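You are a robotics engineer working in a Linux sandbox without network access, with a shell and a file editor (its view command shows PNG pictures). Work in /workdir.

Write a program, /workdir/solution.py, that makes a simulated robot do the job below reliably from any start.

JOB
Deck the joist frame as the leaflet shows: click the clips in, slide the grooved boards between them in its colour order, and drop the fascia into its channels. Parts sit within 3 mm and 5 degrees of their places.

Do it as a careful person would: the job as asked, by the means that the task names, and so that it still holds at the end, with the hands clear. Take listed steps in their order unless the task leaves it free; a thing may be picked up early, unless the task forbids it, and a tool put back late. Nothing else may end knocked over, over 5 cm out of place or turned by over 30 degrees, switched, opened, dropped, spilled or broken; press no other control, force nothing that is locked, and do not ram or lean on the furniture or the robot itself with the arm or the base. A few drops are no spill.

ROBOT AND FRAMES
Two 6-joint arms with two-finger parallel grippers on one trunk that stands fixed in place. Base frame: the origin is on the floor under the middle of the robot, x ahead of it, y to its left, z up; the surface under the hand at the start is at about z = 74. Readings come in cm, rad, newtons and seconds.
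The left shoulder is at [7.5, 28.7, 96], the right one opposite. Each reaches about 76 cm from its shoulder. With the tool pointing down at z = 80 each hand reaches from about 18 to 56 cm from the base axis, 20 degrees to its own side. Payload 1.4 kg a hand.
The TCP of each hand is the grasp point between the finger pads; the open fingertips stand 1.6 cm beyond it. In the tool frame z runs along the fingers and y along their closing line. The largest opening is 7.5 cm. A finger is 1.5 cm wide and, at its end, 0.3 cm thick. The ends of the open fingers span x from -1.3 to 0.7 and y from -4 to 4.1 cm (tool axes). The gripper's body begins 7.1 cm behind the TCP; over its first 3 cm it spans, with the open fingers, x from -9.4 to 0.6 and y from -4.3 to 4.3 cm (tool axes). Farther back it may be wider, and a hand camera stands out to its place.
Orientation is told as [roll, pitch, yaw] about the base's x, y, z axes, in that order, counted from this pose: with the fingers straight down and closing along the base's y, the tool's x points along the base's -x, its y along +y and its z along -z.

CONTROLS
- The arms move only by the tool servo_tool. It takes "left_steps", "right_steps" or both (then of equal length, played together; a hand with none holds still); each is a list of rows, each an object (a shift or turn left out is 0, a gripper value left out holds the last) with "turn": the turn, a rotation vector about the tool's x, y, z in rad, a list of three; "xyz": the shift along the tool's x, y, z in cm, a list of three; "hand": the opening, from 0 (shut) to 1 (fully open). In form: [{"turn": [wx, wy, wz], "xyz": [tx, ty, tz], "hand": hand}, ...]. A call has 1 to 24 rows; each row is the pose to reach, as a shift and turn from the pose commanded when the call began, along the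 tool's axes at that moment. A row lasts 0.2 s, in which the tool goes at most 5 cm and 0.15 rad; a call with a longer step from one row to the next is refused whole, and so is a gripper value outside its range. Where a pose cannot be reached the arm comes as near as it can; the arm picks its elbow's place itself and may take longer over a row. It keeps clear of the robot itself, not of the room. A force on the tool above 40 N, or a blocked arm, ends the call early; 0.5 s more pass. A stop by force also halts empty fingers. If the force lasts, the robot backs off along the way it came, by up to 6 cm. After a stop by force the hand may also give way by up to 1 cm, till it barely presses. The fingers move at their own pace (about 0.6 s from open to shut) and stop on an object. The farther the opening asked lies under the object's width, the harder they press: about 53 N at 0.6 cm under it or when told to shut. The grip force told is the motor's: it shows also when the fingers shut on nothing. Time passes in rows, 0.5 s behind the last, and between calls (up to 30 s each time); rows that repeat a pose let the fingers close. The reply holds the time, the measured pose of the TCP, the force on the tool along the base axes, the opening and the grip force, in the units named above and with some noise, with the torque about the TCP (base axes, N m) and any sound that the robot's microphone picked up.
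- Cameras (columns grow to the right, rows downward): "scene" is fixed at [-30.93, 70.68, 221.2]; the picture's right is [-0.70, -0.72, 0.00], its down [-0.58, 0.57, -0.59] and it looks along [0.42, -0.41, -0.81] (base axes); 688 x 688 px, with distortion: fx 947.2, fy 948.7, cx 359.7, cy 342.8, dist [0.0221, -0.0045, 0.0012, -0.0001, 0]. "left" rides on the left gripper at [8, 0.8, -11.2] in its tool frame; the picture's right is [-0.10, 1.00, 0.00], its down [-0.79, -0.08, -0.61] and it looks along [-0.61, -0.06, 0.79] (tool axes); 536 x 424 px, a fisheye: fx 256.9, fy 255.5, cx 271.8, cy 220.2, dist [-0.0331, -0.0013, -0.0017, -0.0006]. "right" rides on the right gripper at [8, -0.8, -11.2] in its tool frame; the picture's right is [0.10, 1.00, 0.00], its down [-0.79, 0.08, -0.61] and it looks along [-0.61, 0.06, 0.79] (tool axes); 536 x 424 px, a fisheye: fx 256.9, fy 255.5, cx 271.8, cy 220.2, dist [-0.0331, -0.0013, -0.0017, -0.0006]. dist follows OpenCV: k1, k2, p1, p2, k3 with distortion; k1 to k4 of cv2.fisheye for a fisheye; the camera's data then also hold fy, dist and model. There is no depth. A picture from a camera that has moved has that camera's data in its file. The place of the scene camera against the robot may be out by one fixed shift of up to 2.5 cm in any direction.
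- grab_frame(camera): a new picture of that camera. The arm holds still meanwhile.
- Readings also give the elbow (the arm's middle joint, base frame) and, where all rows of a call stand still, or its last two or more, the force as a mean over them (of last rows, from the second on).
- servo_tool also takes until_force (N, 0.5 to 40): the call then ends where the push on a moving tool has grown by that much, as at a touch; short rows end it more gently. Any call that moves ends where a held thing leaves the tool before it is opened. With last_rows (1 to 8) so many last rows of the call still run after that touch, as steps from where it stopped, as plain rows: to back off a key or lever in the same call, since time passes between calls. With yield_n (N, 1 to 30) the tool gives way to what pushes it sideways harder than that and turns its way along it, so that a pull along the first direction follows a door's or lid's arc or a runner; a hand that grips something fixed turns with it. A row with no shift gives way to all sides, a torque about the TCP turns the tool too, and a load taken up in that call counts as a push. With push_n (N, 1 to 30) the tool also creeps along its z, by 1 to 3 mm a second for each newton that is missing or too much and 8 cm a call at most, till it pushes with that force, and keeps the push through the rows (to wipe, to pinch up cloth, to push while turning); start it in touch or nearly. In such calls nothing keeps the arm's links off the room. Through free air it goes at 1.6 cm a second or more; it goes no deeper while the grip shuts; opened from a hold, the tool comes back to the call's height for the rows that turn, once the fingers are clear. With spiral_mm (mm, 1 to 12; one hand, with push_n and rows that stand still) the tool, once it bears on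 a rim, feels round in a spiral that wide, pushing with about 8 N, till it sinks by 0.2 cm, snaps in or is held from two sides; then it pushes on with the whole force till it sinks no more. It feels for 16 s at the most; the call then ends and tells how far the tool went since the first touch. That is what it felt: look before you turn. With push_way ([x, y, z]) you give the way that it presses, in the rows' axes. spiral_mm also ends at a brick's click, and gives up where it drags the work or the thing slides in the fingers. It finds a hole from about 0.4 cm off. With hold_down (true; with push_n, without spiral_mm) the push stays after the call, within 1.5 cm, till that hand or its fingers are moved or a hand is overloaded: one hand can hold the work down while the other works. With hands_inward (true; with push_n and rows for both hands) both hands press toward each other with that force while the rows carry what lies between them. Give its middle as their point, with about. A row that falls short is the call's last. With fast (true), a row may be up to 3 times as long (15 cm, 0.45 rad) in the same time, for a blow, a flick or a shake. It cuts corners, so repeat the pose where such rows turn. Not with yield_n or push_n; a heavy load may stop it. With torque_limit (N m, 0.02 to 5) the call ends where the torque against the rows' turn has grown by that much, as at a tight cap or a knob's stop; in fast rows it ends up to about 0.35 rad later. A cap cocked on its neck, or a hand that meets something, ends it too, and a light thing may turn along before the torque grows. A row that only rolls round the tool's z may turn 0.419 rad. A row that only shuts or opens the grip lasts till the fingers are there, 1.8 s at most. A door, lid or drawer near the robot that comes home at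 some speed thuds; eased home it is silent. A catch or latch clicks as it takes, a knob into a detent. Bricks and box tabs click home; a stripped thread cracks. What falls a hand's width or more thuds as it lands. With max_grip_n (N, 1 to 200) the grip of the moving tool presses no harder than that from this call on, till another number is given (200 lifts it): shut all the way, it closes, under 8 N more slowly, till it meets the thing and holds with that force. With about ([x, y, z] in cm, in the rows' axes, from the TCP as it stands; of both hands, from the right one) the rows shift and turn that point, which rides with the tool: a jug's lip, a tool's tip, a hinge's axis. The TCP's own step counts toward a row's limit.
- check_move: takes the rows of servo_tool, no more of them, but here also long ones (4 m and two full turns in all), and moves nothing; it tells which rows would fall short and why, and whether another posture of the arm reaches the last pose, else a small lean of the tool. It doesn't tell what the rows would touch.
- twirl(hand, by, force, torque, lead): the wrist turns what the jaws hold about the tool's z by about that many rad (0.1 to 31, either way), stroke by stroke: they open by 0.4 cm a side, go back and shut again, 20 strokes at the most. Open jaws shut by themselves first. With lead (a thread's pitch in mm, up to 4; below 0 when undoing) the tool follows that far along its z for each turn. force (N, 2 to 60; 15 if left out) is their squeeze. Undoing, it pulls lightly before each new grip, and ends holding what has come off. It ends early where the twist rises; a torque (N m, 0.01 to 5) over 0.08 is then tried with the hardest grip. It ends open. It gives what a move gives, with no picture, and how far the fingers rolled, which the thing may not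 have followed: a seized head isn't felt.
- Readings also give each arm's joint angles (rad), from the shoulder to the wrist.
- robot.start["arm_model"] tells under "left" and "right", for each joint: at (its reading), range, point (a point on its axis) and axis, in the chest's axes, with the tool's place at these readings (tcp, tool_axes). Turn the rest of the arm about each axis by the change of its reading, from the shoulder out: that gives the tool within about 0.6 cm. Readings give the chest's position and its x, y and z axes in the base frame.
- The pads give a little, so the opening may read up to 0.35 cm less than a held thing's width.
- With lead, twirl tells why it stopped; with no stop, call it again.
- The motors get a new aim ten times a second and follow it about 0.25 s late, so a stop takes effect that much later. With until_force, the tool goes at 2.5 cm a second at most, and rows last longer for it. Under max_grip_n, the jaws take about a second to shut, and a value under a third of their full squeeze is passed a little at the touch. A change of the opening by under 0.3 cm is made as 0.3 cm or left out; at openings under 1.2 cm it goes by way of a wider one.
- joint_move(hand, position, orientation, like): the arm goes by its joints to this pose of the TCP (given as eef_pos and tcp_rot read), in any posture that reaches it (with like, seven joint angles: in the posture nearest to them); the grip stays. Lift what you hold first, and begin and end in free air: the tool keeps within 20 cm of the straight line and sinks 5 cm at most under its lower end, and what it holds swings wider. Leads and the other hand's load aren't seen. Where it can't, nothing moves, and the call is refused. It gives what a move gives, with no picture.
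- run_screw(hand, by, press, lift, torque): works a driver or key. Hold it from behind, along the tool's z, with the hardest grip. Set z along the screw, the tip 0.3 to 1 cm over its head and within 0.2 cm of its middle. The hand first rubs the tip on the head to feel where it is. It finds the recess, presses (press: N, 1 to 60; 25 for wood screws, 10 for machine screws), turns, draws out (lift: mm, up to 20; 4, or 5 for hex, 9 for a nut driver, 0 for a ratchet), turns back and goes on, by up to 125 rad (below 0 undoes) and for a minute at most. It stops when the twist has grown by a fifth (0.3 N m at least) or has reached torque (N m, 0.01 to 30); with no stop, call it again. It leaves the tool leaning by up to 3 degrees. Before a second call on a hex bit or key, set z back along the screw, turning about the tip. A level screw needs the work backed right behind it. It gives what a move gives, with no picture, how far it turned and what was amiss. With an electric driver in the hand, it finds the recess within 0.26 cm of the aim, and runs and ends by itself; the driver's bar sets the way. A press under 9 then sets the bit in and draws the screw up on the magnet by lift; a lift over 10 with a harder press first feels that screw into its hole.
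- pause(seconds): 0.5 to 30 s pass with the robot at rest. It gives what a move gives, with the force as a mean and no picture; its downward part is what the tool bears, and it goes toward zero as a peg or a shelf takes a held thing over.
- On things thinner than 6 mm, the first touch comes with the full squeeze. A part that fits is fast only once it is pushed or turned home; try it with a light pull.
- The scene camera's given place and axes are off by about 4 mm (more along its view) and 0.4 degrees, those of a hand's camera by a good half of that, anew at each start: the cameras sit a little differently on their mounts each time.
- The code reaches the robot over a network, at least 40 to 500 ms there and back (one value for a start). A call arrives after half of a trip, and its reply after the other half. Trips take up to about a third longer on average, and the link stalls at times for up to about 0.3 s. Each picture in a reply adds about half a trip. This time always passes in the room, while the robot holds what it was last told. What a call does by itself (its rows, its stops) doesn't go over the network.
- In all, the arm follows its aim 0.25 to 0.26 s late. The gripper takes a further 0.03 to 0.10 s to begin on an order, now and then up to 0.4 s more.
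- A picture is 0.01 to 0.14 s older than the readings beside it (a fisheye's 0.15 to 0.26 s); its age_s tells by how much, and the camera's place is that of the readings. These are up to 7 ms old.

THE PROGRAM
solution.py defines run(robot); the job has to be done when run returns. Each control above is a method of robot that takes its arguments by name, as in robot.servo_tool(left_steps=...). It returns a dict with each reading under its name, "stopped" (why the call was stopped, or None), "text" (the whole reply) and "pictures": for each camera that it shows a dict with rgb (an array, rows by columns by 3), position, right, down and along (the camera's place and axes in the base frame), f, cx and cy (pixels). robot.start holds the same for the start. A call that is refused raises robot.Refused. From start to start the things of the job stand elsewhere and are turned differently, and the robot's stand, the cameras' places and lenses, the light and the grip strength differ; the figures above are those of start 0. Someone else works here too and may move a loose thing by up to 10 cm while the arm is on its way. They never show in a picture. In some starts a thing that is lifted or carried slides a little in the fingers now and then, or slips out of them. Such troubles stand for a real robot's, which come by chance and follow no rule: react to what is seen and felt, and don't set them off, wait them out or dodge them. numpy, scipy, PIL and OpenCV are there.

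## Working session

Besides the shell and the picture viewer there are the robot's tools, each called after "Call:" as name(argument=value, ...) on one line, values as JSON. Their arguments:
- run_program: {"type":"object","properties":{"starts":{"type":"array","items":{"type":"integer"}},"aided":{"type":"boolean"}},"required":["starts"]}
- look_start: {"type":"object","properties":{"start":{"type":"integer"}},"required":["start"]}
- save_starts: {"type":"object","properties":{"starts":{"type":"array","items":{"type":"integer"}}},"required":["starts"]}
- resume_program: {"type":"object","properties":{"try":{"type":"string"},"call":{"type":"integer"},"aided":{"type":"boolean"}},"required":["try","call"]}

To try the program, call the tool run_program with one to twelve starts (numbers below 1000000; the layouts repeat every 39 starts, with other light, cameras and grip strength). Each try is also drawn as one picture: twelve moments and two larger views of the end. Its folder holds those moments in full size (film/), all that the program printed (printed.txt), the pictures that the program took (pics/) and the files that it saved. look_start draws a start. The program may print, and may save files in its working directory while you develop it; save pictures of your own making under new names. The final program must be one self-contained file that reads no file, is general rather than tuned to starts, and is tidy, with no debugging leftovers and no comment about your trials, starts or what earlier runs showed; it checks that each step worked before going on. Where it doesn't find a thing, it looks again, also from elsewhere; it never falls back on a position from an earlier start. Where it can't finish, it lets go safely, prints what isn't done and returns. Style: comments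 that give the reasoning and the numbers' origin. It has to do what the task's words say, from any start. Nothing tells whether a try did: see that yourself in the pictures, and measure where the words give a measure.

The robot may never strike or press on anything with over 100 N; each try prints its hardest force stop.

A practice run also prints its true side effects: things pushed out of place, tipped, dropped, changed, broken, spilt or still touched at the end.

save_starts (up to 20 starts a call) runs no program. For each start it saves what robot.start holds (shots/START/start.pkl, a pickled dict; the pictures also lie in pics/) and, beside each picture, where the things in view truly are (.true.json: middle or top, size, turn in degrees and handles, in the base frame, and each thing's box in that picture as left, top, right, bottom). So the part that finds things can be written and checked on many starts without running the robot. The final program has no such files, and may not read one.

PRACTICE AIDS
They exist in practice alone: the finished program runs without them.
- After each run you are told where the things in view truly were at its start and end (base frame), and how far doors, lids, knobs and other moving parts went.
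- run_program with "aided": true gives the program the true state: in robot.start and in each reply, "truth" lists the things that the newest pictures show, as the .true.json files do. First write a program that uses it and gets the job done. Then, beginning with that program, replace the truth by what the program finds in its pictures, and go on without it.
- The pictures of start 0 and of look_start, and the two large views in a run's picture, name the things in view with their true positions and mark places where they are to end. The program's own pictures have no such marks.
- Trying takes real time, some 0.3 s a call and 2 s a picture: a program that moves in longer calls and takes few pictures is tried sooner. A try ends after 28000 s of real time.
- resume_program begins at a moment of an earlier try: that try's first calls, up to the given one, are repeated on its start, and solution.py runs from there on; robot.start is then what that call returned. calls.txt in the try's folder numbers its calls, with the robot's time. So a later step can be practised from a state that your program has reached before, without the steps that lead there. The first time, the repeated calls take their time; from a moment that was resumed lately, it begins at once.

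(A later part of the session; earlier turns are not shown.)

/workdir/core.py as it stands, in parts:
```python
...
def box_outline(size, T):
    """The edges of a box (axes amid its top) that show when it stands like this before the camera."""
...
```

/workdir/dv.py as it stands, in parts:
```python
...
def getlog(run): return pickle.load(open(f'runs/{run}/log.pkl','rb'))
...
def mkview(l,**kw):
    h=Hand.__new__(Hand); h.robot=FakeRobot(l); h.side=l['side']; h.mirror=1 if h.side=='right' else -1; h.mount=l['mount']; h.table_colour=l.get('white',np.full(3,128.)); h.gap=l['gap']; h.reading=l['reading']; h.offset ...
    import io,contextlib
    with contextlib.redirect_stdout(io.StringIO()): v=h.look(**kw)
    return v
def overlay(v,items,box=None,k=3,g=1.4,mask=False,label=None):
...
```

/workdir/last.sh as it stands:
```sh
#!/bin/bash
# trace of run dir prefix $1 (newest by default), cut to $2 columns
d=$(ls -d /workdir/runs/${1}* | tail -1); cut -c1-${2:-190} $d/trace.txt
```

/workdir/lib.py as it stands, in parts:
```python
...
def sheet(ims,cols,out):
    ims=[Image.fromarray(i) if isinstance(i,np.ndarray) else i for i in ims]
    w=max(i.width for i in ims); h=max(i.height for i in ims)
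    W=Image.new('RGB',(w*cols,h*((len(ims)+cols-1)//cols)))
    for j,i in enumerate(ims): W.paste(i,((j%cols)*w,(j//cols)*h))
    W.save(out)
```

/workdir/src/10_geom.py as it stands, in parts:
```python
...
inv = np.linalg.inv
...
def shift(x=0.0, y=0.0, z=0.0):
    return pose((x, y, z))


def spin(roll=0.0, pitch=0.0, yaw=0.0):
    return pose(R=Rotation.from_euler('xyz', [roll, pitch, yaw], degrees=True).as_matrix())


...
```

```bash
cd /workdir && ./last.sh 020_start3 150 | sed -n '/^FETCH/,$p' | grep -v 'review\|board' | head -48; echo; ./last.sh 020_start11 150 | sed -n '/^FETCH/,$p' | grep -v 'review\|board' | head -60
```

```text
FETCH fascia right 3 (0.0, 0) (0.0, 0)
   r t=14.6 n=18 at [ 23.75 -23.    87.34] lag [-0.   -0.11  0.14] F [ 0.5 -1.1  0.2] gap 3.6/0  
   pic 6 right
   frame 0.00/0 offset [ 0.02 -0.1  -0.37] twist [-3.82  2.3  -0.9 ]
   fascia 0.99/89 like 0.86
   at [ 23.23 -23.39  81.5 ] [  0.     0.   -81.53] twist [-3.82  2.3  -0.9 ]
   r t=16.3 n=5 at [ 23.1  -23.42  84.07] lag [-0.15  0.02  0.02] F [0.9 0.5 1.2] gap 3.6/0  
   r t=17.3 n=2 at [ 23.15 -23.7   84.04] lag [-0.24 -0.13 -0.14] F [-0.9  0.2  0.7] gap 3.6/0  
   r t=18.2 n=2 at [ 23.41 -23.53  84.15] lag [-0.08 -0.1  -0.19] F [-0.7  0.3 -0.1] gap 3.6/0  
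   pic 7 right
   frame 0.00/0 offset [ 0.02 -0.1  -0.37] twist [-3.82  2.3  -0.9 ]
   fascia 0.65/168 like 0.75
   at [ 23.81 -26.9   81.5 ] [  0.     0.   -81.46] twist [-3.82  2.3  -0.9 ]
   r t=20.0 n=5 at [ 23.81 -27.    84.4 ] lag [-0.1  -0.04  0.01] F [ 0.1  1.2 -1. ] gap 3.6/0  
   pic 8 right
   frame 0.00/0 offset [ 0.02 -0.1  -0.37] twist [-3.82  2.3  -0.9 ]
   fascia 0.51/164 like 0.71
Setback: the fascia is not where it was.
! 2.6 20.0 the fascia is not where it was
   r t=24.8 n=20 at [ 30.94 -27.14 101.88] lag [-0.06 -0.14 -0.12] F [-0.8  0.5 -0.5] gap 3.6/0  
   r t=26.2 n=3 at [ 30.89 -27.12 101.92] lag [-0.11 -0.12 -0.08] F [-1.4  0.1 -1. ] gap 7.5/0  
   pic 9 left
   pic 10 right
   frame 0.96/326 offset [0.01 0.14 0.28] twist [-0.62 -2.51  2.31]
   frame 1.00/326 offset [-0.05 -0.03 -0.5 ] twist [-3.58  2.44 -1.17]
   fascia 0.54/164 like 0.99
   fascia 0.54/164 like 0.99
   fascia 0.49/164 like 0.99
   fascia 0.49/164 like 0.99
   fascia 0.99/162 like 0.88
   fascia 0.92/154 like 0.88
   fascia 0.85/164 like 0.88
   fascia 0.90/144 like 0.88
spotted fascia [ 23.76 -22.75  81.5 ] [  0.     0.   -80.06]
FETCH fascia right 3 (0.0, 0) (0.0, 0)
   r t=33.1 n=18 at [ 23.79 -22.93  87.29] lag [ 0.01 -0.01  0.09] F [0.8 0.1 1.4] gap 3.6/0  
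   pic 11 right
   frame 0.00/0 offset [-0.05 -0.03 -0.5 ] twist [-3.58  2.44 -1.17]
   fascia 0.97/89 like 0.79
   at [ 23.17 -23.45  81.5 ] [  0.     0.   -81.81] twist [-3.58  2.44 -1.17]
   r t=34.9 n=5 at [ 23.28 -23.45  84.2 ] lag [0.1  0.16 0.08] F [-0.1  0.3  0.6] gap 3.6/0  
   r t=35.8 n=2 at [ 22.98 -23.64  84.13] lag [-0.1   0.14  0.01] F [ 2.4  2.3 -0.1] gap 3.6/0  
   r t=36.8 n=2 at [ 23.17 -23.68  84.19] lag [-0.11  0.07 -0.  ] F [-0.5  0.5 -0.6] gap 3.6/0  
   pic 12 right
   frame 0.00/0 offset [-0.05 -0.03 -0.5 ] twist [-3.58  2.44 -1.17]
   fascia 0.81/122 like 0.71
   at [ 23.43 -24.92  81.5 ] [  0.     0.   -81.81] twist [-3.58  2.44 -1.17]
   r t=38.2 n=3 at [ 23.42 -25.06  84.27] lag [-0.14  0.1   0.06] F [-0.1  0.6  0.1] gap 3.6/0  

FETCH fascia right 4 (0.5, 0) (np.float64(1.1842518579027523), 0)
   r t=16.5 n=16 at [ 38.52 -31.93  87.21] lag [-0.13 -0.01  0.  ] F [-1.   0.3  0.1] gap 3.6/0  
   pic 6 right
   frame 0.68/28 offset [0.03 0.27 0.29] twist [ 1.61 -2.33  0.32]
   fascia 0.66/168 like 0.91
   at [ 40.21 -36.14  81.5 ] [  0.     0.   -66.43] twist [ 1.61 -2.33  0.32]
   r t=19.3 n=7 at [ 40.05 -36.17  84.26] lag [-0.3  -0.02  0.05] F [-1.1  1.3  0.3] gap 3.6/0  
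   r t=20.5 n=2 at [ 40.21 -36.19  84.23] lag [-0.31 -0.05  0.08] F [-0.7  0.   0.1] gap 3.6/0  
   pic 7 right
   frame 0.00/0 offset [0.03 0.27 0.29] twist [ 1.61 -2.33  0.32]
   fascia 0.67/95 like 0.79
   at [ 41.35 -38.71  81.5 ] [  0.     0.   -66.37] twist [ 1.61 -2.33  0.32]
   r t=22.6 n=4 at [ 41.4  -38.7   84.15] lag [-0.27 -0.02  0.02] F [-1.1  0.6  0.4] gap 3.6/0  
   pic 8 right
   frame 0.00/0 offset [0.03 0.27 0.29] twist [ 1.61 -2.33  0.32]
   fascia 0.67/86 like 0.72
   at [ 41.33 -38.69  81.5 ] [  0.    0.  -66.5] twist [ 1.61 -2.33  0.32]
   r t=24.8 n=5 at [ 41.6  -38.78  81.43] lag [-0.01 -0.09  0.24] F [ 0.4 -0.2  0.4] gap 3.6/0  
  grasp off [0.16 0.21 0.22] [ 0.05 -0.55 -0.11]
   r t=26.4 n=3 at [ 41.53 -38.73  81.36] lag [-0.08 -0.04  0.17] F [ 0.2 -0.2  0.2] gap 1.56/50  
   r t=27.9 n=4 at [ 41.31 -38.75  83.56] lag [-0.3  -0.06 -0.63] F [-0.3 -0.4 -3.1] gap 1.56/51  
   r t=32.5 n=19 at [ 44.55 -21.01  91.71] lag [ 0.04 -0.18 -0.22] F [-3.8 -0.2 -3.6] gap 1.56/51  
   r t=36.8 n=18 at [47.3  -4.76 90.25] lag [-0.1  -0.12 -0.18] F [ 0.9 -0.1 -1.8] gap 1.56/51  
POST 0.171 apart 4.8 [-14.  15.  21.] lean 35 yaw 0
   l t=42.3 n=10 at [ 44.13  10.26 100.  ] lag [-0.19  0.09  0.  ] F [-0.6  2.4  0.7] gap 1.54/0  
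   pic 9 left
   frame 0.99/124 offset [-0.07 -0.73  0.8 ] twist [-2.01 -2.29 -1.92]
   watch 0.57/172 off [ 1.79 -0.04 -0.47] [-2.42  4.54 -2.73]
Setback: the fascia does not show in the fingers.
! 42.3 36.8 the fascia does not show in the fingers
   r t=44.9 n=5 at [47.43 -4.71 93.16] lag [ 0.03 -0.07 -0.27] F [5.6 2.9 0.1] gap 1.56/51  
   l t=47.8 n=10 at [ 31.22  26.96 101.97] lag [ 0.22 -0.04 -0.03] F [ 0.4 -0.7  0.7] gap 1.54/0  
   r t=49.9 n=7 at [42.99 -7.63 84.36] lag [-0.3   0.01 -0.07] F [-1.3  1.4 -1. ] gap 1.56/52  
   r t=51.5 n=4 at [43.33 -7.56 82.46] lag [-0.26  0.08 -0.04] F [ 0.8  0.4 -0.3] gap 1.56/51  
   r t=53.4 n=6 at [43.55 -7.52 81.41] lag [-0.04  0.12  0.74] F [-0.5 -1.   4.3] gap 1.56/51  
  put [ 0.12 -0.26 -0.02] [-0.06 -0.28  0.17]
   r t=55.4 n=3 at [43.54 -7.5  81.44] lag [-0.05  0.14  0.77] F [ 0.9  0.  -0.6] gap 3.55/0  
   r t=57.5 n=7 at [43.46 -7.64 85.16] lag [-0.13  0.   -0.51] F [ 0.6 -0.6 -1. ] gap 3.55/0  
   l t=59.3 n=3 at [ 31.12  27.02 101.98] lag [ 0.12  0.02 -0.02] F [ 0.4 -0.4  0.3] gap 7.49/0  
   r t=64.2 n=21 at [ 31.02 -26.92 101.79] lag [ 0.02  0.08 -0.21] F [ 0.7  0.2 -0.7] gap 3.55/0  
   r t=65.8 n=3 at [ 31.07 -26.96 101.92] lag [ 0.07  0.04 -0.08] F [ 0.4 -0.9 -0.5] gap 7.46/0  
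   pic 10 left
   pic 11 right
   frame 0.98/304 offset [ 0.02 -0.29  0.49] twist [-1.41 -4.28 -2.26]
   frame 1.00/284 offset [0.07 0.29 0.26] twist [ 1.67 -2.26  0.32]
FETCH fascia right 4 (0.5, 0) (np.float64(1.1521333153951205), 0)
   r t=72.6 n=20 at [43.58 -7.89 87.34] lag [ 0.03 -0.21  0.13] F [-0.8 -1.1  0. ] gap 3.55/0  
   pic 12 right
   frame 1.00/241 offset [-0.03  0.29  0.19] twist [ 1.63 -1.38 -0.25]
   fascia 0.61/120 like 0.72
   at [43.4  -5.86 81.5 ] [ 0.    0.   89.69] twist [ 1.63 -1.38 -0.25]
   r t=74.9 n=5 at [43.35 -5.67 84.34] lag [-0.02 -0.03  0.25] F [-4.4 -2.1 -0.4] gap 3.55/0  
   r t=76.2 n=2 at [43.46 -5.72 84.3 ] lag [0.03 0.1  0.34] F [ 0.8 -0.6  0.6] gap 3.55/0  
   pic 13 right
   frame 1.00/211 offset [-0.11  0.28  0.22] twist [ 1.77 -1.19 -0.06]
   fascia 0.49/198 like 0.38
Setback: the fascia is not where it was.
! 59.3 76.2 the fascia is not where it was
   r t=81.8 n=21 at [ 31.01 -26.9  101.84] lag [ 0.01  0.1  -0.16] F [-1.  -0.5 -0.9] gap 3.55/0  
   r t=83.4 n=3 at [ 30.98 -26.88 101.9 ] lag [-0.02  0.12 -0.1 ] F [ 0.2  0.7 -0.5] gap 7.46/0  
```

```bash
cd /workdir && python - <<'E'
from dv import *
ims=[]
for run,idx,T in (('020_start3',(6,7),shift(23.6,-23,81.5)@spin(yaw=-80)),('020_start11',(6,12),None)):
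    L=getlog(run)
    for i in idx:
        l=L[i]; v=mkview(l)
        if run.endswith('11'): T=shift(38.4,-32.1,81.5)@spin(yaw=-67) if i==6 else shift(43.3,-15.3,81.5)@spin(yaw=90)
        B=inv(l['pose']@l['mount'])@T
        ims.append(overlay(v,[(box_outline((25.6,1.6,7.5),B),B)],(100,0,440,330),1.5,g=1,label=i,mask=True))
sheet(ims,4,'v/a.png')
E
```

```text
(no output)
```

View /workdir/v/a.png

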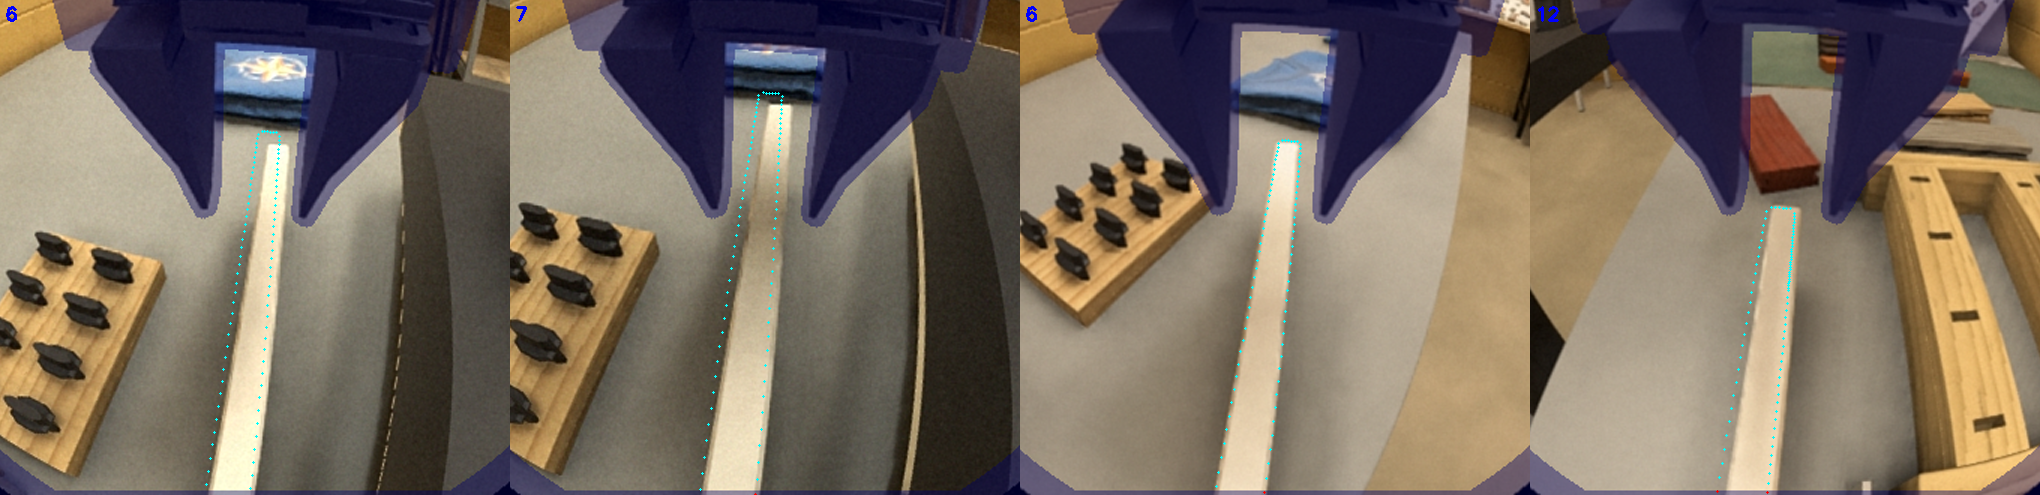

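```bash
cd /workdir && ls && wc -l src/* && cat build.sh x7.py x8.py && cat src/10_geom.py src/20_vision.py src/30_parts.py
```

```text
ba.pkl
ba.py
base0.py
build.sh
ch.py
cl.py
co.pkl
co.py
co2.pkl
co2.py
co3.py
co4.py
core.py
distr.py
dv.py
edge.py
f0.py
fing.py
fing2.py
fpos.pkl
g1.py
g2.py
g3.py
g4.py
hull.py
kin.py
last.sh
lay.py
lib.py
m0.py
pf.py
pics
plan.py
re1.py
runs
shots
solution.py
src
st.py
start0
t1.py
t2.py
t3.py
t4.py
t5.py
tr.py
v
vw.py
w1.py
w2.py
white.pkl
x3.py
x4.py
x5.py
x6.py
x7.py
x8.py
   96 src/10_geom.py
  330 src/20_vision.py
  150 src/30_parts.py
  239 src/40_hand.py
  233 src/50_room.py
  172 src/60_clips.py
   83 src/65_watch.py
  162 src/70_porter.py
  155 src/75_boards.py
   94 src/80_fascia.py
   32 src/85_job.py
   37 src/89_dev.py
 1783 total
#!/bin/bash
# usage: build.sh [experiment.py]   (debug build)
cd /workdir; cat src/[0-9]*.py > core.py; cp core.py solution.py
if [ -n "$1" ]; then cat $1 >> solution.py; fi
python -c "import ast;ast.parse(open('solution.py').read())"
def job(room):
    room.survey()
    f=Facer(room); persist(room,f.fit,f.porter); room.withdraw()
def run(robot): dev_run(robot,job)
def run(robot): dev_run(robot,work)
import itertools

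import cv2
import numpy as np
from scipy.spatial.transform import Rotation
import pickle  #DBG
np.set_printoptions(linewidth=200, suppress=True, precision=2)  #DBG
LOG = []  #DBG

# ---------------------------------------------------------------------------
# Poses: 4x4 matrices, lengths in cm, angles in degrees unless said otherwise
# ---------------------------------------------------------------------------

inv = np.linalg.inv
norm = np.linalg.norm
DOWN = np.diag([-1.0, 1.0, -1.0])  # tool axes at roll = pitch = yaw = 0


class Setback(Exception):
    """A step did not work; the text says what was seen."""


class Slip(Setback):
    """A held thing has left the fingers."""


def pose(p=(0, 0, 0), R=None):
    T = np.eye(4)
    T[:3, 3] = p
    if R is not None:
        T[:3, :3] = R
    return T


def shift(x=0.0, y=0.0, z=0.0):
    return pose((x, y, z))


def spin(roll=0.0, pitch=0.0, yaw=0.0):
    return pose(R=Rotation.from_euler('xyz', [roll, pitch, yaw], degrees=True).as_matrix())


def tool_at(p, lean=0.0, yaw=0.0):
    """Tool pose with the fingers leaning forward from the vertical by `lean`."""
    return pose(p) @ spin(0, -lean, yaw) @ pose(R=DOWN)


def turned(rotvec):
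    return Rotation.from_rotvec(rotvec).as_matrix()


def rotvec(R):
    return Rotation.from_matrix(R[:3, :3]).as_rotvec()


def apply(T, points):
    return np.asarray(points, float) @ T[:3, :3].T + T[:3, 3]


def between(A, B, part):
    return pose(A[:3, 3] + part * (B - A)[:3, 3], turned(part * rotvec(B[:3, :3] @ A[:3, :3].T)) @ A[:3, :3])


def heading(T):
    return np.degrees(np.arctan2(T[1, 0], T[0, 0]))


def tilt(T):
    return np.degrees(np.arccos(np.clip(T[2, 2], -1, 1)))


def corners(box):
    return np.array([(x, y, z) for x in box[0] for y in box[1] for z in box[2]], float)


def grown(box, margin):
    return np.array(box, float) + (-margin, margin)


def levelled(camera, seen, height):
    """The camera's true pose, given a thing that it has `seen` and that lies level at this height."""
    up = camera[:3, :3] @ seen[:3, 2]
    axis = np.cross(up, (0, 0, 1))
    camera = pose(camera[:3, 3], turned(axis / (norm(axis) + 1e-12) * np.arccos(min(up[2], 1))) @ camera[:3, :3])
    return shift(z=height - (camera @ seen)[2, 3]) @ camera


def distance_to_box(points, T, box):
    local, (low, high) = apply(inv(T), points), np.array(box, float).T
    return norm(np.maximum(np.maximum(low - local, local - high), 0), axis=-1)


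def show(T):  #DBG
    return f"{T[:3, 3]} {Rotation.from_matrix(T[:3, :3]).as_euler('xyz', degrees=True)}"  #DBG


# ---------------------------------------------------------------------------
# Seeing: the edges of a known shape are fitted to a hand camera's picture
# ---------------------------------------------------------------------------

# Colour mixes in which a thing's top face stands out from its sides and the table.
WOOD = (1.0, 0.0, -0.45)
LIGHT = (0.5, 0.35, 0.15)
RED = (1.2, -1.0, -0.2)
WARM = (1.5, 0.0, -1.2)  # the grey board is as bright as the table, but a sixth richer in red against blue
HUE_WEIGHTS = np.float32([1, 2, 2])  # for the three parts of a shade
MID = 128.0              # pictures are scaled so that the table has this value in all three colours

# The table within the arms' reach, in cells as wide as two pixels are from a lookout.
CELL = 0.4
GRID = np.stack(np.meshgrid(np.arange(10, 85, CELL), np.arange(-58, 66, CELL), indexing='ij'), -1)


class View:
    """One fisheye picture, with a mask of the pixels that the hand does not cover."""

    def __init__(self, picture, table_colour):
        self.rgb = picture['rgb']
        self.colour = cv2.GaussianBlur(self.rgb * np.float32(MID / table_colour), (0, 0), 0.7)
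        self.focal = np.array([picture['f'], picture['fy']])
        self.centre = np.array([picture['cx'], picture['cy']])
        self.dist = np.array(picture['dist'], float)
        self.free = np.zeros(self.rgb.shape[:2], np.uint8)
        # The lens draws a disc of about one focal length in radius.
        cv2.circle(self.free, tuple(int(c) for c in self.centre), int(0.99 * picture['f']), 1, -1)
        self.free[:3] = self.free[-3:] = 0
        self.blocks = []  # (pose before the camera, boxes) of other things that may stand in the way

    def bend(self, angle):
        a2, k = angle * angle, self.dist
        return 1 + a2 * (k[0] + a2 * (k[1] + a2 * (k[2] + a2 * k[3])))

    def project(self, points):
        r = np.hypot(points[..., 0], points[..., 1]) + 1e-9
        angle = np.minimum(np.arctan2(r, points[..., 2]), 1.6)
        return points[..., :2] * (angle * self.bend(angle) / r)[..., None] * self.focal + self.centre

    def rays(self, pixels):
        xy = (np.asarray(pixels, float) - self.centre) / self.focal
        r = norm(xy, axis=-1, keepdims=True) + 1e-9
        angle = r
        for _ in range(6):
            angle = r / self.bend(angle)
        return np.concatenate([xy * np.sin(angle) / r, np.cos(angle)], axis=-1)

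    def cover(self, points, margin=4):
        """Mask the convex outline of these points (camera frame) and a margin in pixels."""
        pairs = (points[:, None] + points[None]).reshape(-1, 3) / 2  # straight edges bulge in a fisheye
        hull = cv2.convexHull(self.project(pairs).astype(np.int32))
        cv2.fillConvexPoly(self.free, hull, 0)
        cv2.polylines(self.free, [hull], True, 0, 2 * margin + 1)

    def sees(self, pixels):
        return sample(self.free, pixels, cv2.INTER_NEAREST) > 0

    def shows(self, points):
        """Which of these points (camera frame) are in sight."""
        seen = self.sees(self.project(points))
        for T, boxes in self.blocks:
            seen &= ~behind(apply(inv(T), points), inv(T)[:3, 3], boxes)
        return seen

    def mix(self, tint):
        return self.colour @ np.float32(tint)

    def from_above(self, image, camera, height):
        """The image laid onto GRID at this height, and which cells are in sight."""
        pixels = self.project(apply(inv(camera), np.dstack([GRID, np.full(GRID.shape[:2], height)])))
        return sample(image, pixels), self.sees(pixels)


def shade(colours):
    """Logs of green, red/green and green/blue, all 0 for the table."""
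    red, green, blue = np.moveaxis(np.log(np.maximum(colours, 2) / MID), -1, 0)
    return np.stack([green, red - green, green - blue], -1)


def sample(image, pixels, how=cv2.INTER_LINEAR):
    flat = np.asarray(pixels, np.float32).reshape(-1, 2)
    n = len(flat)
    grid = np.resize(flat, (n // 1000 + 1, 1000, 2))  # remap takes no side over 32767
    values = cv2.remap(image, grid, None, how).reshape((-1,) + image.shape[2:])[:n]
    return values.reshape(np.shape(pixels)[:-1] + image.shape[2:])


class Shape:
    """Sample points on a rigid thing's edges, and the boxes that can hide them.

    An edge is (start, end, bright, count); `bright` points from the edge into
    the side that looks brighter in `tint`.
    """

    def __init__(self, edges, tint, solids=()):
        points, along, bright = [], [], []
        for a, b, side, count in edges:
            a, b = np.array(a, float), np.array(b, float)
            for t in (np.arange(count) + 0.5) / count:
                points.append(a + t * (b - a))
                along.append((b - a) / norm(b - a))
                bright.append(side)
        self.points, self.along, self.bright = np.array(points), np.array(along), np.array(bright, float)
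        self.tint, self.solids = tint, list(solids)
        self.tints = np.tile(tint, (len(points), 1))  # per sample, for edges that show in another mix

    def only(self, keep):
        self.points, self.along, self.bright, self.tints = (a[keep] for a in (self.points, self.along, self.bright, self.tints))
        return self

    def outline(self, view, T):
        """Pixels of the samples, their normals towards the bright side, and which are in sight."""
        pixels = view.project(apply(T, self.points))
        along = view.project(apply(T, self.points + 0.02 * self.along)) - pixels
        normals = along[:, ::-1] * [-1, 1] / (norm(along, axis=1, keepdims=True) + 1e-9)
        side = view.project(apply(T, self.points + 0.02 * self.bright)) - pixels
        normals *= np.sign((normals * side).sum(1, keepdims=True) + 1e-12)
        return pixels, normals, view.shows(apply(T, self.points)) & ~behind(self.points, inv(T)[:3, 3], self.solids)


def silhouette(view, T, parts, spacing=0.12):
    """The outline of a dark thing made of convex parts, as it shows from about this pose."""
    flats = [view.project(apply(T, part)).astype(np.float32) for part in parts]
    hulls = [cv2.convexHull(flat, returnPoints=False).ravel() for flat in flats]
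    eye, edges = inv(T)[:3, 3], []
    for part, hull in zip(parts, hulls):
        for a, b in zip(part[hull], part[np.roll(hull, 1)]):
            out = np.cross(b - a, a - eye)
            out *= np.sign(out @ (a - part.mean(0))) / norm(out)
            # Blur rounds the corners, so the last millimetre at either end is left out.
            length = norm(np.cross(b - a, a - eye)) / norm(a - eye)
            if length > 0.25:
                trim = (b - a) * 0.08 / length
                edges.append((a + trim, b - trim, out, max(1, round((length - 0.16) / spacing))))
    shape = Shape(edges, LIGHT)
    outside = view.project(apply(T, shape.points + 0.08 * shape.bright))
    keep = [all(cv2.pointPolygonTest(flat[hull], tuple(pixel), False) < 0 for flat, hull in zip(flats, hulls))
            for pixel in outside]
    return shape.only(keep)


def behind(points, eye, boxes):
    """Which points are hidden from the eye by one of the boxes (shrunk so their own edges show)."""
    way = eye - points
    way[np.abs(way) < 1e-9] = 1e-9
    hidden = np.zeros(len(points), bool)
    for box in boxes:
        low, high = np.array(box, float).T
        a, b = (low + 0.03 - points) / way, (high - 0.03 - points) / way
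        enter, leave = np.minimum(a, b).max(1), np.maximum(a, b).min(1)
        hidden |= (leave > np.maximum(enter, 0)) & (enter < 1)
    return hidden


def edge_offsets(image, tints, pixels, normals, reach, weak=0.06):
    """Offset in pixels along each normal to the clearest dark-to-bright step, and whether there is one."""
    steps = np.arange(-reach - 1.5, reach + 1.51, 0.5)
    across = normals[:, ::-1] * [-1.2, 1.2]
    lines = pixels[:, None] + steps[None, :, None] * normals[:, None]
    colours = sum(sample(image, lines + k * across[:, None], cv2.INTER_CUBIC) for k in (-1, 0, 1)) / 3
    profile = (colours * tints[:, None]).sum(2)
    rise, steps = profile[:, 4:] - profile[:, :-4], steps[2:-2]
    mid = rise[:, 1:-1]
    peaks = (mid >= rise[:, :-2]) & (mid >= rise[:, 2:]) & (mid > weak * (np.abs(profile[:, 3:-3]) + 25))
    merit = np.where(peaks, np.sqrt(np.abs(mid)) * np.exp(-0.5 * (steps[1:-1] / reach) ** 2), 0)
    rows, k = np.arange(len(pixels)), merit.argmax(1) + 1
    a, b, c = rise[rows, k - 1], rise[rows, k], rise[rows, k + 1]
    return steps[k] + 0.25 * (a - c) / np.minimum(a - 2 * b + c, -1e-6), merit.max(1) > 0


def nudged(T, step):
    return T @ pose(step[:3], turned(step[3:]))


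class Fit:
    """A shape's pose in the camera frame; `share` of the `count` samples in sight lie on an edge."""

    def __init__(self, T, share, count):
        self.T, self.share, self.count = T, share, count

    def hits(self):
        return self.share * self.count


def refine(view, shape, guess, slack, reaches=(6, 4, 3, 2, 2), start=None):
    """Gauss-Newton fit of a pose to the picture's edges.

    `slack` holds the expected errors of the guess along (cm) and about
    (degrees) the shape's own axes; they settle what the edges leave open.
    """
    prior = 1 / np.r_[slack[:3], np.radians(slack[3:])] ** 2
    T = guess if start is None else start
    for reach in reaches:
        pixels, normals, seen = shape.outline(view, T)
        offsets, found = edge_offsets(view.colour, shape.tints, pixels, normals, reach)
        slope = np.stack([((view.project(apply(T, shape.points + 0.01 * axis)) - pixels) * normals).sum(1) / 0.01
                          for axis in np.eye(3)], 1)
        J = np.hstack([slope, np.cross(shape.points, slope)])
        drift = inv(guess) @ T
        drift = np.r_[drift[:3, 3], rotvec(drift)]
        step = np.zeros(6)
        for scale in (reach, reach / 2, reach / 4, reach / 4):
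            # Edges are good to about 0.5 px; far outliers count next to nothing.
            weight = (seen & found) / (1 + ((offsets - J @ step) / scale) ** 2) ** 2 / 0.5 ** 2
            step = np.linalg.solve(J.T @ (weight[:, None] * J) + np.diag(prior), J.T @ (weight * offsets) - prior * drift)
        T = nudged(T, step)
    hits = seen & found & (np.abs(offsets - J @ step) < 0.9)
    return Fit(T, hits.sum() / max(seen.sum(), 1), int(seen.sum()))


def search(view, shape, guess, slack, radius=24, starts=1):
    """Like refine, but first slides the outline over the picture by up to `radius` pixels.

    Further starts are drawn from the slack, for guesses that are off in scale or turn too.
    """
    tints, kinds = np.unique(shape.tints, axis=0, return_inverse=True)
    images = [cv2.GaussianBlur(view.mix(tint), (0, 0), 1.5) for tint in tints]
    slopes = [np.dstack(np.gradient(image)[::-1]) / (np.abs(image)[..., None] + 25) * view.free[..., None] for image in images]
    span = np.arange(-radius, radius + 1, 2.0)
    slides = np.stack(np.meshgrid(span, span), -1).reshape(-1, 2)
    draws = np.random.default_rng(0).normal(size=(starts, 6)) * np.r_[slack[:3], np.radians(slack[3:])]
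    draws[0] = 0
    fits = []
    for draw in draws:
        T = nudged(guess, draw)
        pixels, normals, seen = shape.outline(view, T)
        if seen.sum() < 8:
            continue
        merit = 0
        for kind, slope in enumerate(slopes):
            own = seen & (kinds.ravel() == kind)
            merit += np.tanh((sample(slope, pixels[own] + slides[:, None]) * normals[own]).sum(2) / 0.04).sum(1)
        pixels = pixels[seen]
        slide = slides[np.argmax(merit * (1 - 0.1 * (slides ** 2).sum(1) / radius ** 2))]
        before, after = view.rays(pixels.mean(0)), view.rays(pixels.mean(0) + slide)
        T = pose((after - before) * norm(apply(T, shape.points[seen].mean(0)))) @ T
        fits.append(refine(view, shape, guess, slack, (8, 6, 4, 3, 2, 2), T))
    return max(fits, key=Fit.hits, default=Fit(guess, 0.0, 0))


def box_outline(size, T):
    """The edges of a box (axes amid its top) that show when it stands like this before the camera."""
    half, axes, edges = np.array(size) / 2 - 0.03, np.eye(3), []  # the edges are slightly rounded
    middle = -size[2] / 2 * axes[2]
    eye = inv(T)[:3, 3] - middle
    for a, b, c in ((0, 1, 2), (0, 2, 1), (1, 2, 0)):
        for sa, sb in ((1, 1), (1, -1), (-1, 1), (-1, -1)):
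            spot, run = sa * half[a] * axes[a] + sb * half[b] * axes[b], (half[c] - 0.15) * axes[c]
            way = eye - spot
            # How wide the two faces look (rad; below 0 when turned away). One of under 4 px blurs into its edge.
            widths = np.array([sa * way[a] * size[b], sb * way[b] * size[a]]) / (way @ way)
            if widths.max() > 0 and not 0 < widths.min() < 0.015:
                edges.append((middle + spot - run, middle + spot + run, np.cross(run, way) / norm(np.cross(run, way)),
                              int(np.clip(4 * size[c], 6, 45))))
    return Shape(edges, LIGHT)


def track(view, size, guess, slack):
    """Fit a box against any background: its edges are where the colour changes, whichever way.

    Poses are drawn from the slack, then ever closer round the best ones, and the last are refined.
    """
    spread, draw = np.r_[slack[:3], np.radians(slack[3:])], np.random.default_rng(0).normal
    shape, best = box_outline(size, guess), np.zeros((1, 6))
    _, normals, seen = shape.outline(view, guess)
    blocked = ~seen & view.sees(view.project(apply(guess, shape.points)))
    for scale, width, keep in ((1, 4, 40), (0.4, 3, 20), (0.2, 2.5, 10), (0.1, 2, 4)):
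        hues = cv2.GaussianBlur(shade(view.colour) * HUE_WEIGHTS, (0, 0), width / 3)
        tries = np.vstack([best, np.resize(best, (2000, 6)) + scale * draw(size=(2000, 6))])
        moves = tries * spread
        pixels = view.project(apply(guess, shape.points @ turned(moves[:, 3:]).transpose(0, 2, 1) + moves[:, None, :3]))
        steps = norm(sample(hues, pixels + width * normals) - sample(hues, pixels - width * normals), axis=-1)
        # A sample out of sight counts like a doubtful edge, and a far-fetched pose has to be clearly better.
        merit = np.where(view.sees(pixels) & ~blocked, np.tanh(steps / 0.2), 0.5).mean(1)
        best = tries[np.argsort(0.004 * (tries ** 2).sum(1) - merit)[:keep]]
    fits = []
    for move in best * spread:
        T = nudged(guess, move)
        for reaches in ((3, 2), (2, 2)):
            shape = box_outline(size, T)
            pixels, normals, _ = shape.outline(view, T)
            sides = [sample(view.colour, pixels + way * normals) for way in (2.5, -2.5)]
            change = sides[0] - sides[1]
            change = 3 * change - 2 * change.mean(1, keepdims=True)  # hue counts threefold: grain and shadows leave it alone
            distinct = norm((shade(sides[0]) - shade(sides[1])) * HUE_WEIGHTS, axis=1, keepdims=True) > 0.05
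            shape.tints = distinct * change / (norm(change, axis=1, keepdims=True) + 1e-9)
            fit = refine(view, shape, guess, slack, reaches, T)
            T = fit.T
        fits.append(fit)
    return max(fits, key=Fit.hits)


def sweep(view, camera, height, shape, yaws, likeness=None, keep=1):
    """Level poses anywhere on the table at which the shape's top edges show best, with their merits.

    `likeness` is an image of how well each pixel's colour suits the thing's top.
    """
    top, seen = view.from_above(view.mix(shape.tint), camera, height)
    top = cv2.GaussianBlur(top, (0, 0), 1.0)
    slope = np.dstack(np.gradient(top)) / (np.abs(top)[..., None] + 25)
    slope *= (cv2.erode(seen.astype(np.uint8), np.ones((3, 3))) / (norm(slope, axis=2) + 0.03))[..., None]
    on_top = np.abs(shape.points[:, 2]) < 0.01
    points, inward = shape.points[on_top], shape.bright[on_top]
    reach = int(norm(points, axis=1).max() / CELL) + 2

    def summed(image, spots, weights):
        kernel = np.zeros((2 * reach + 1, 2 * reach + 1), np.float32)
        np.add.at(kernel, tuple(np.round(spots[:, :2] / CELL).astype(int).T + reach), weights)
        return cv2.filter2D(image.astype(np.float32), -1, kernel, borderType=cv2.BORDER_CONSTANT) / len(spots)

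    if likeness is not None:
        likeness = view.from_above(likeness, camera, height)[0] * seen
    merits = []
    for yaw in yaws:
        T, merit = spin(yaw=yaw), 0
        for axis in (0, 1):
            merit += summed(slope @ T[:2, axis], apply(T, points), inward[:, axis])
        if likeness is not None:
            merit = np.maximum(merit, 0) * summed(likeness, apply(T, np.vstack([0.3 * points, 0.7 * points])), 1)
        merits.append(merit)
    best, which, found = np.max(merits, 0), np.argmax(merits, 0), []
    for _ in range(keep):
        cell = np.unravel_index(best.argmax(), best.shape)
        found.append((best[cell], shift(*GRID[cell], height) @ spin(yaw=yaws[which[cell]])))
        best[norm(GRID - GRID[cell], axis=2) < 2] = -1
    return found


# ---------------------------------------------------------------------------
# The kit's measures, taken from pictures of it from several sides
# ---------------------------------------------------------------------------

TABLE = 74.0
# Frame axes: origin on the joists' top amid the eight slots, x towards the back stop, y to the left.
FRAME_HEIGHT = 5.0
JOIST_X, JOIST_HALF = 5.0, 1.91
SLOT_YS = (9.6, 3.2, -3.2, -9.6)
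SLOT_HALF = (0.8, 0.3)
RAIL_IN, RAIL_OUT, RAIL_FRONT, RAIL_BACK = 11.52, 13.67, -8.55, 10.45
STOP_X, STOP_TOP = 8.55, 2.9
FRAME_BOXES = [((-10.65, RAIL_BACK), (-RAIL_OUT, RAIL_OUT), (-FRAME_HEIGHT, 0)),
               ((-8.5, RAIL_BACK), (-RAIL_IN, RAIL_IN), (0, STOP_TOP))]
FRAME_SOLIDS = [((x - JOIST_HALF, x + JOIST_HALF), (-RAIL_IN, RAIL_IN), (-FRAME_HEIGHT, 0)) for x in (-JOIST_X, JOIST_X)] + \
               [((RAIL_FRONT, RAIL_BACK), y, (-FRAME_HEIGHT, 0)) for y in ((-RAIL_OUT, -RAIL_IN), (RAIL_IN, RAIL_OUT))] + \
               [((STOP_X, RAIL_BACK), (-RAIL_IN, RAIL_IN), (-FRAME_HEIGHT, STOP_TOP))]
LEAFLET_BOX = ((17, 35), (-34, 16), (-FRAME_HEIGHT, 22))  # it stands behind the frame and leans away
PLATFORM_BOX = ((-15, 15.3), (-45.5, 45.5), (85, 90))     # the robot's own, in base axes
BOARD = (17.0, 5.6, 2.5)
# Holder axes: origin amid its top, x along the clips' fins.
HOLDER_SEATS = [(x, y) for x in (-2.5, 2.5) for y in (5.7, 1.9, -1.9, -5.7)]
# Clip axes: origin where the fin stands on the wood, x along the fin.
CLIP_TOP, CLIP_TENON = 2.45, 1.2
CLIP_BOX = ((-1.3, 1.3), (-0.95, 0.95), (-CLIP_TENON, CLIP_TOP))


def prism(plan, heights):
    """Corners of an upright prism whose plan is mirrored about x and y."""
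    return np.array([(a * x, b * y, z) for x, y in plan for a in (1, -1) for b in (1, -1) for z in heights])


CLIP_PARTS = [prism([(0.77, 0.29)], (-CLIP_TENON, 0)),          # tenon
              prism([(0.81, 0.34), (1.3, 0.1)], (0, CLIP_TOP)),  # fin
              prism([(0.55, 0.94), (1.3, 0.6)], (1.14, 1.34))]   # wings


def clip_solids(x, y, z=0.0):
    """Boxes round a standing clip's fin and wings, with 1.5 mm to spare."""
    return [((x - 1.45, x + 1.45), (y - 0.45, y + 0.45), (z - 0.2, z + CLIP_TOP + 0.15)),
            ((x - 1.45, x + 1.45), (y - 1.1, y + 1.1), (z + 0.95, z + 1.55))]


def frame_shape(extra_solids=()):
    edges = []
    for x in (-JOIST_X, JOIST_X):
        for s in (-1, 1):
            edges.append(((x + s * JOIST_HALF, -RAIL_IN, 0), (x + s * JOIST_HALF, RAIL_IN, 0), (-s, 0, 0), 30))
            for y in SLOT_YS:
                dx, dy = s * SLOT_HALF[0], s * SLOT_HALF[1]
                edges.append(((x - 0.6, y + dy, 0), (x + 0.6, y + dy, 0), (0, s, 0), 4))
                edges.append(((x + dx, y - 0.1, 0), (x + dx, y + 0.1, 0), (s, 0, 0), 1))
    for s in (-1, 1):
        inner, outer = s * RAIL_IN, s * RAIL_OUT
        edges += [((RAIL_FRONT, outer, 0), (RAIL_BACK, outer, 0), (0, -s, 0), 30),
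                  ((-3, inner, 0), (3, inner, 0), (0, s, 0), 10),
                  ((RAIL_FRONT, inner, 0), (-7, inner, 0), (0, s, 0), 3),
                  ((RAIL_FRONT, inner, 0), (RAIL_FRONT, outer, 0), (1, 0, 0), 5),
                  ((STOP_X, inner, STOP_TOP), (RAIL_BACK, inner, STOP_TOP), (0, -s, 0), 3)]
    edges.append(((STOP_X, -RAIL_IN, STOP_TOP), (STOP_X, RAIL_IN, STOP_TOP), (1, 0, 0), 24))
    return Shape(edges, WOOD, FRAME_SOLIDS + list(extra_solids))


class Thing:
    """A loose box on the table. Its axes start amid its top; `T` is where it was last seen.

    `colour` is the shade of its top, and `spread` how far its hue may stray from that.
    """

    def __init__(self, name, size, tint, colour, spread=0.12):
        self.name, self.size, self.tint, self.colour, self.spread = name, size, tint, np.array(colour), spread
        self.box = ((-size[0] / 2, size[0] / 2), (-size[1] / 2, size[1] / 2), (-size[2], 0))
        self.height = TABLE + size[2]
        self.solids = []
        self.T = None

    def rest_at(self, T):
        self.T = shift(*T[:2, 3], self.height) @ spin(yaw=heading(T))

    def shape(self, seen=None):
        """The top's edges. Given its pose before the camera, those over a side in sight go by brightness."""
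        edges, half = [], np.array([self.size[0] / 2, self.size[1] / 2, 0])
        for axis in (0, 1):
            run = half * np.eye(3)[1 - axis]
            for out in (np.eye(3)[axis], -np.eye(3)[axis]):
                edges.append((half * out - run, half * out + run, -out, max(6, int(3 * self.size[1 - axis]))))
        shape = Shape(edges, self.tint, self.solids)
        if seen is not None:
            ways = inv(seen)[:3, 3] - shape.points
            # The side's height as an angle; 0.008 rad are two pixels.
            shape.tints[self.size[2] * (ways * -shape.bright).sum(1) / (ways ** 2).sum(1) > 0.008] = LIGHT
        return shape

    def likeness(self, colours):
        # The arms' shadows can halve the brightness, but leave the hue alone.
        return np.exp(-0.5 * norm((shade(colours) - self.colour) / (0.6, self.spread, self.spread), axis=-1) ** 2)

    def shows(self, view, fit, least, share=0.75):
        """Whether a fit has at least this part of the outline in sight, on edges and round the right colour."""
        points = self.shape().points
        pixels = view.project(apply(fit.T, np.vstack([0.4 * points, 0.85 * points])))
        pixels = pixels[view.sees(pixels)]
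        likeness = np.quantile(self.likeness(sample(view.colour, pixels)), 0.7) if len(pixels) else 0
        print(f'   {self.name} {fit.share:.2f}/{fit.count} like {likeness:.2f}')  #DBG
        return fit.count > least * len(points) and fit.share > share and likeness > 0.3


# Outline of the open right gripper as its camera sees it (tool axes; the left one is its mirror
# image): per finger the pad's far edge and the outer edge, each from the tip back.
FINGER_OUTLINES = {
    -1: ([(0.26, -3.78, 1.79), (-1.15, -3.75, 1.04), (-4.47, -3.92, -2.98)],
         [(0.58, -4.02, 1.59), (0.60, -4.50, -1.19), (0.52, -6.12, -4.90), (0.35, -6.27, -6.10)]),
    1: ([(0.33, 3.82, 1.73), (-0.75, 3.74, 1.39), (-5.04, 3.97, -3.61)],
        [(0.64, 4.01, 1.44), (0.64, 4.48, -1.20), (0.65, 6.28, -5.55)])}
FULL_GAP = 7.5


def finger_lines(mirror, gap):
    """Per finger: its side (+-1 along the tool's y) and both outlines at this opening."""
    for side, lines in FINGER_OUTLINES.items():
        closing = (0, side * (gap - FULL_GAP) / 2, 0)
        yield side * mirror, [(np.array(line) + closing) * (1, mirror, 1) for line in lines]


def hand_hull(mirror, gap):
    """Balls (centre in tool axes, radius) round the camera, its bracket, the fingers and the body's corners."""
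    balls = [(8.8, -0.7 * mirror, -12.3, 2.0), (4, 0, -13, 1.0)]
    for s in (-1, 1):
        balls += [(x, s * (gap / 2 + r), z, r) for x, z, r in ((0, 1.3, 0.15), (0.2, -1.2, 0.4), (-2.6, -1.2, 0.4),
                                                               (0, -3.5, 0.8), (-0.6, -5.5, 1.2), (-6, -5.5, 1.2))]
        balls.append((-8.4, s * 3.3, -8, 1.2))
    return np.array(balls)


def hand_boxes(gap):
    """Boxes (tool axes) round the fingers' ends, their roots, the body, the wrist and the camera."""
    tips, roots = gap / 2 + 0.9, gap / 2 + 2.6
    return [((-3.4, 0.9), (-tips, tips), (-1.3, 1.9)), ((-6.5, 0.9), (-roots, roots), (-7, -1.3)),
            ((-9.6, 2), (-5, 5), (-10.5, -6.5)), ((-6, 6), (-6, 6), (-28, -10.5)), ((0, 10.3), (-2.3, 2.3), (-14, -10.6))]


def finger_shape(mirror, gap):
    edges = []
    for side, lines in finger_lines(mirror, gap):
        for line, bright in zip(lines, (-side, side)):
            for a, b in zip(line, line[1:]):
                edges.append((a + 0.1 * (b - a), b - 0.1 * (b - a), (0, bright, 0), 8))
    return Shape(edges, LIGHT)
```

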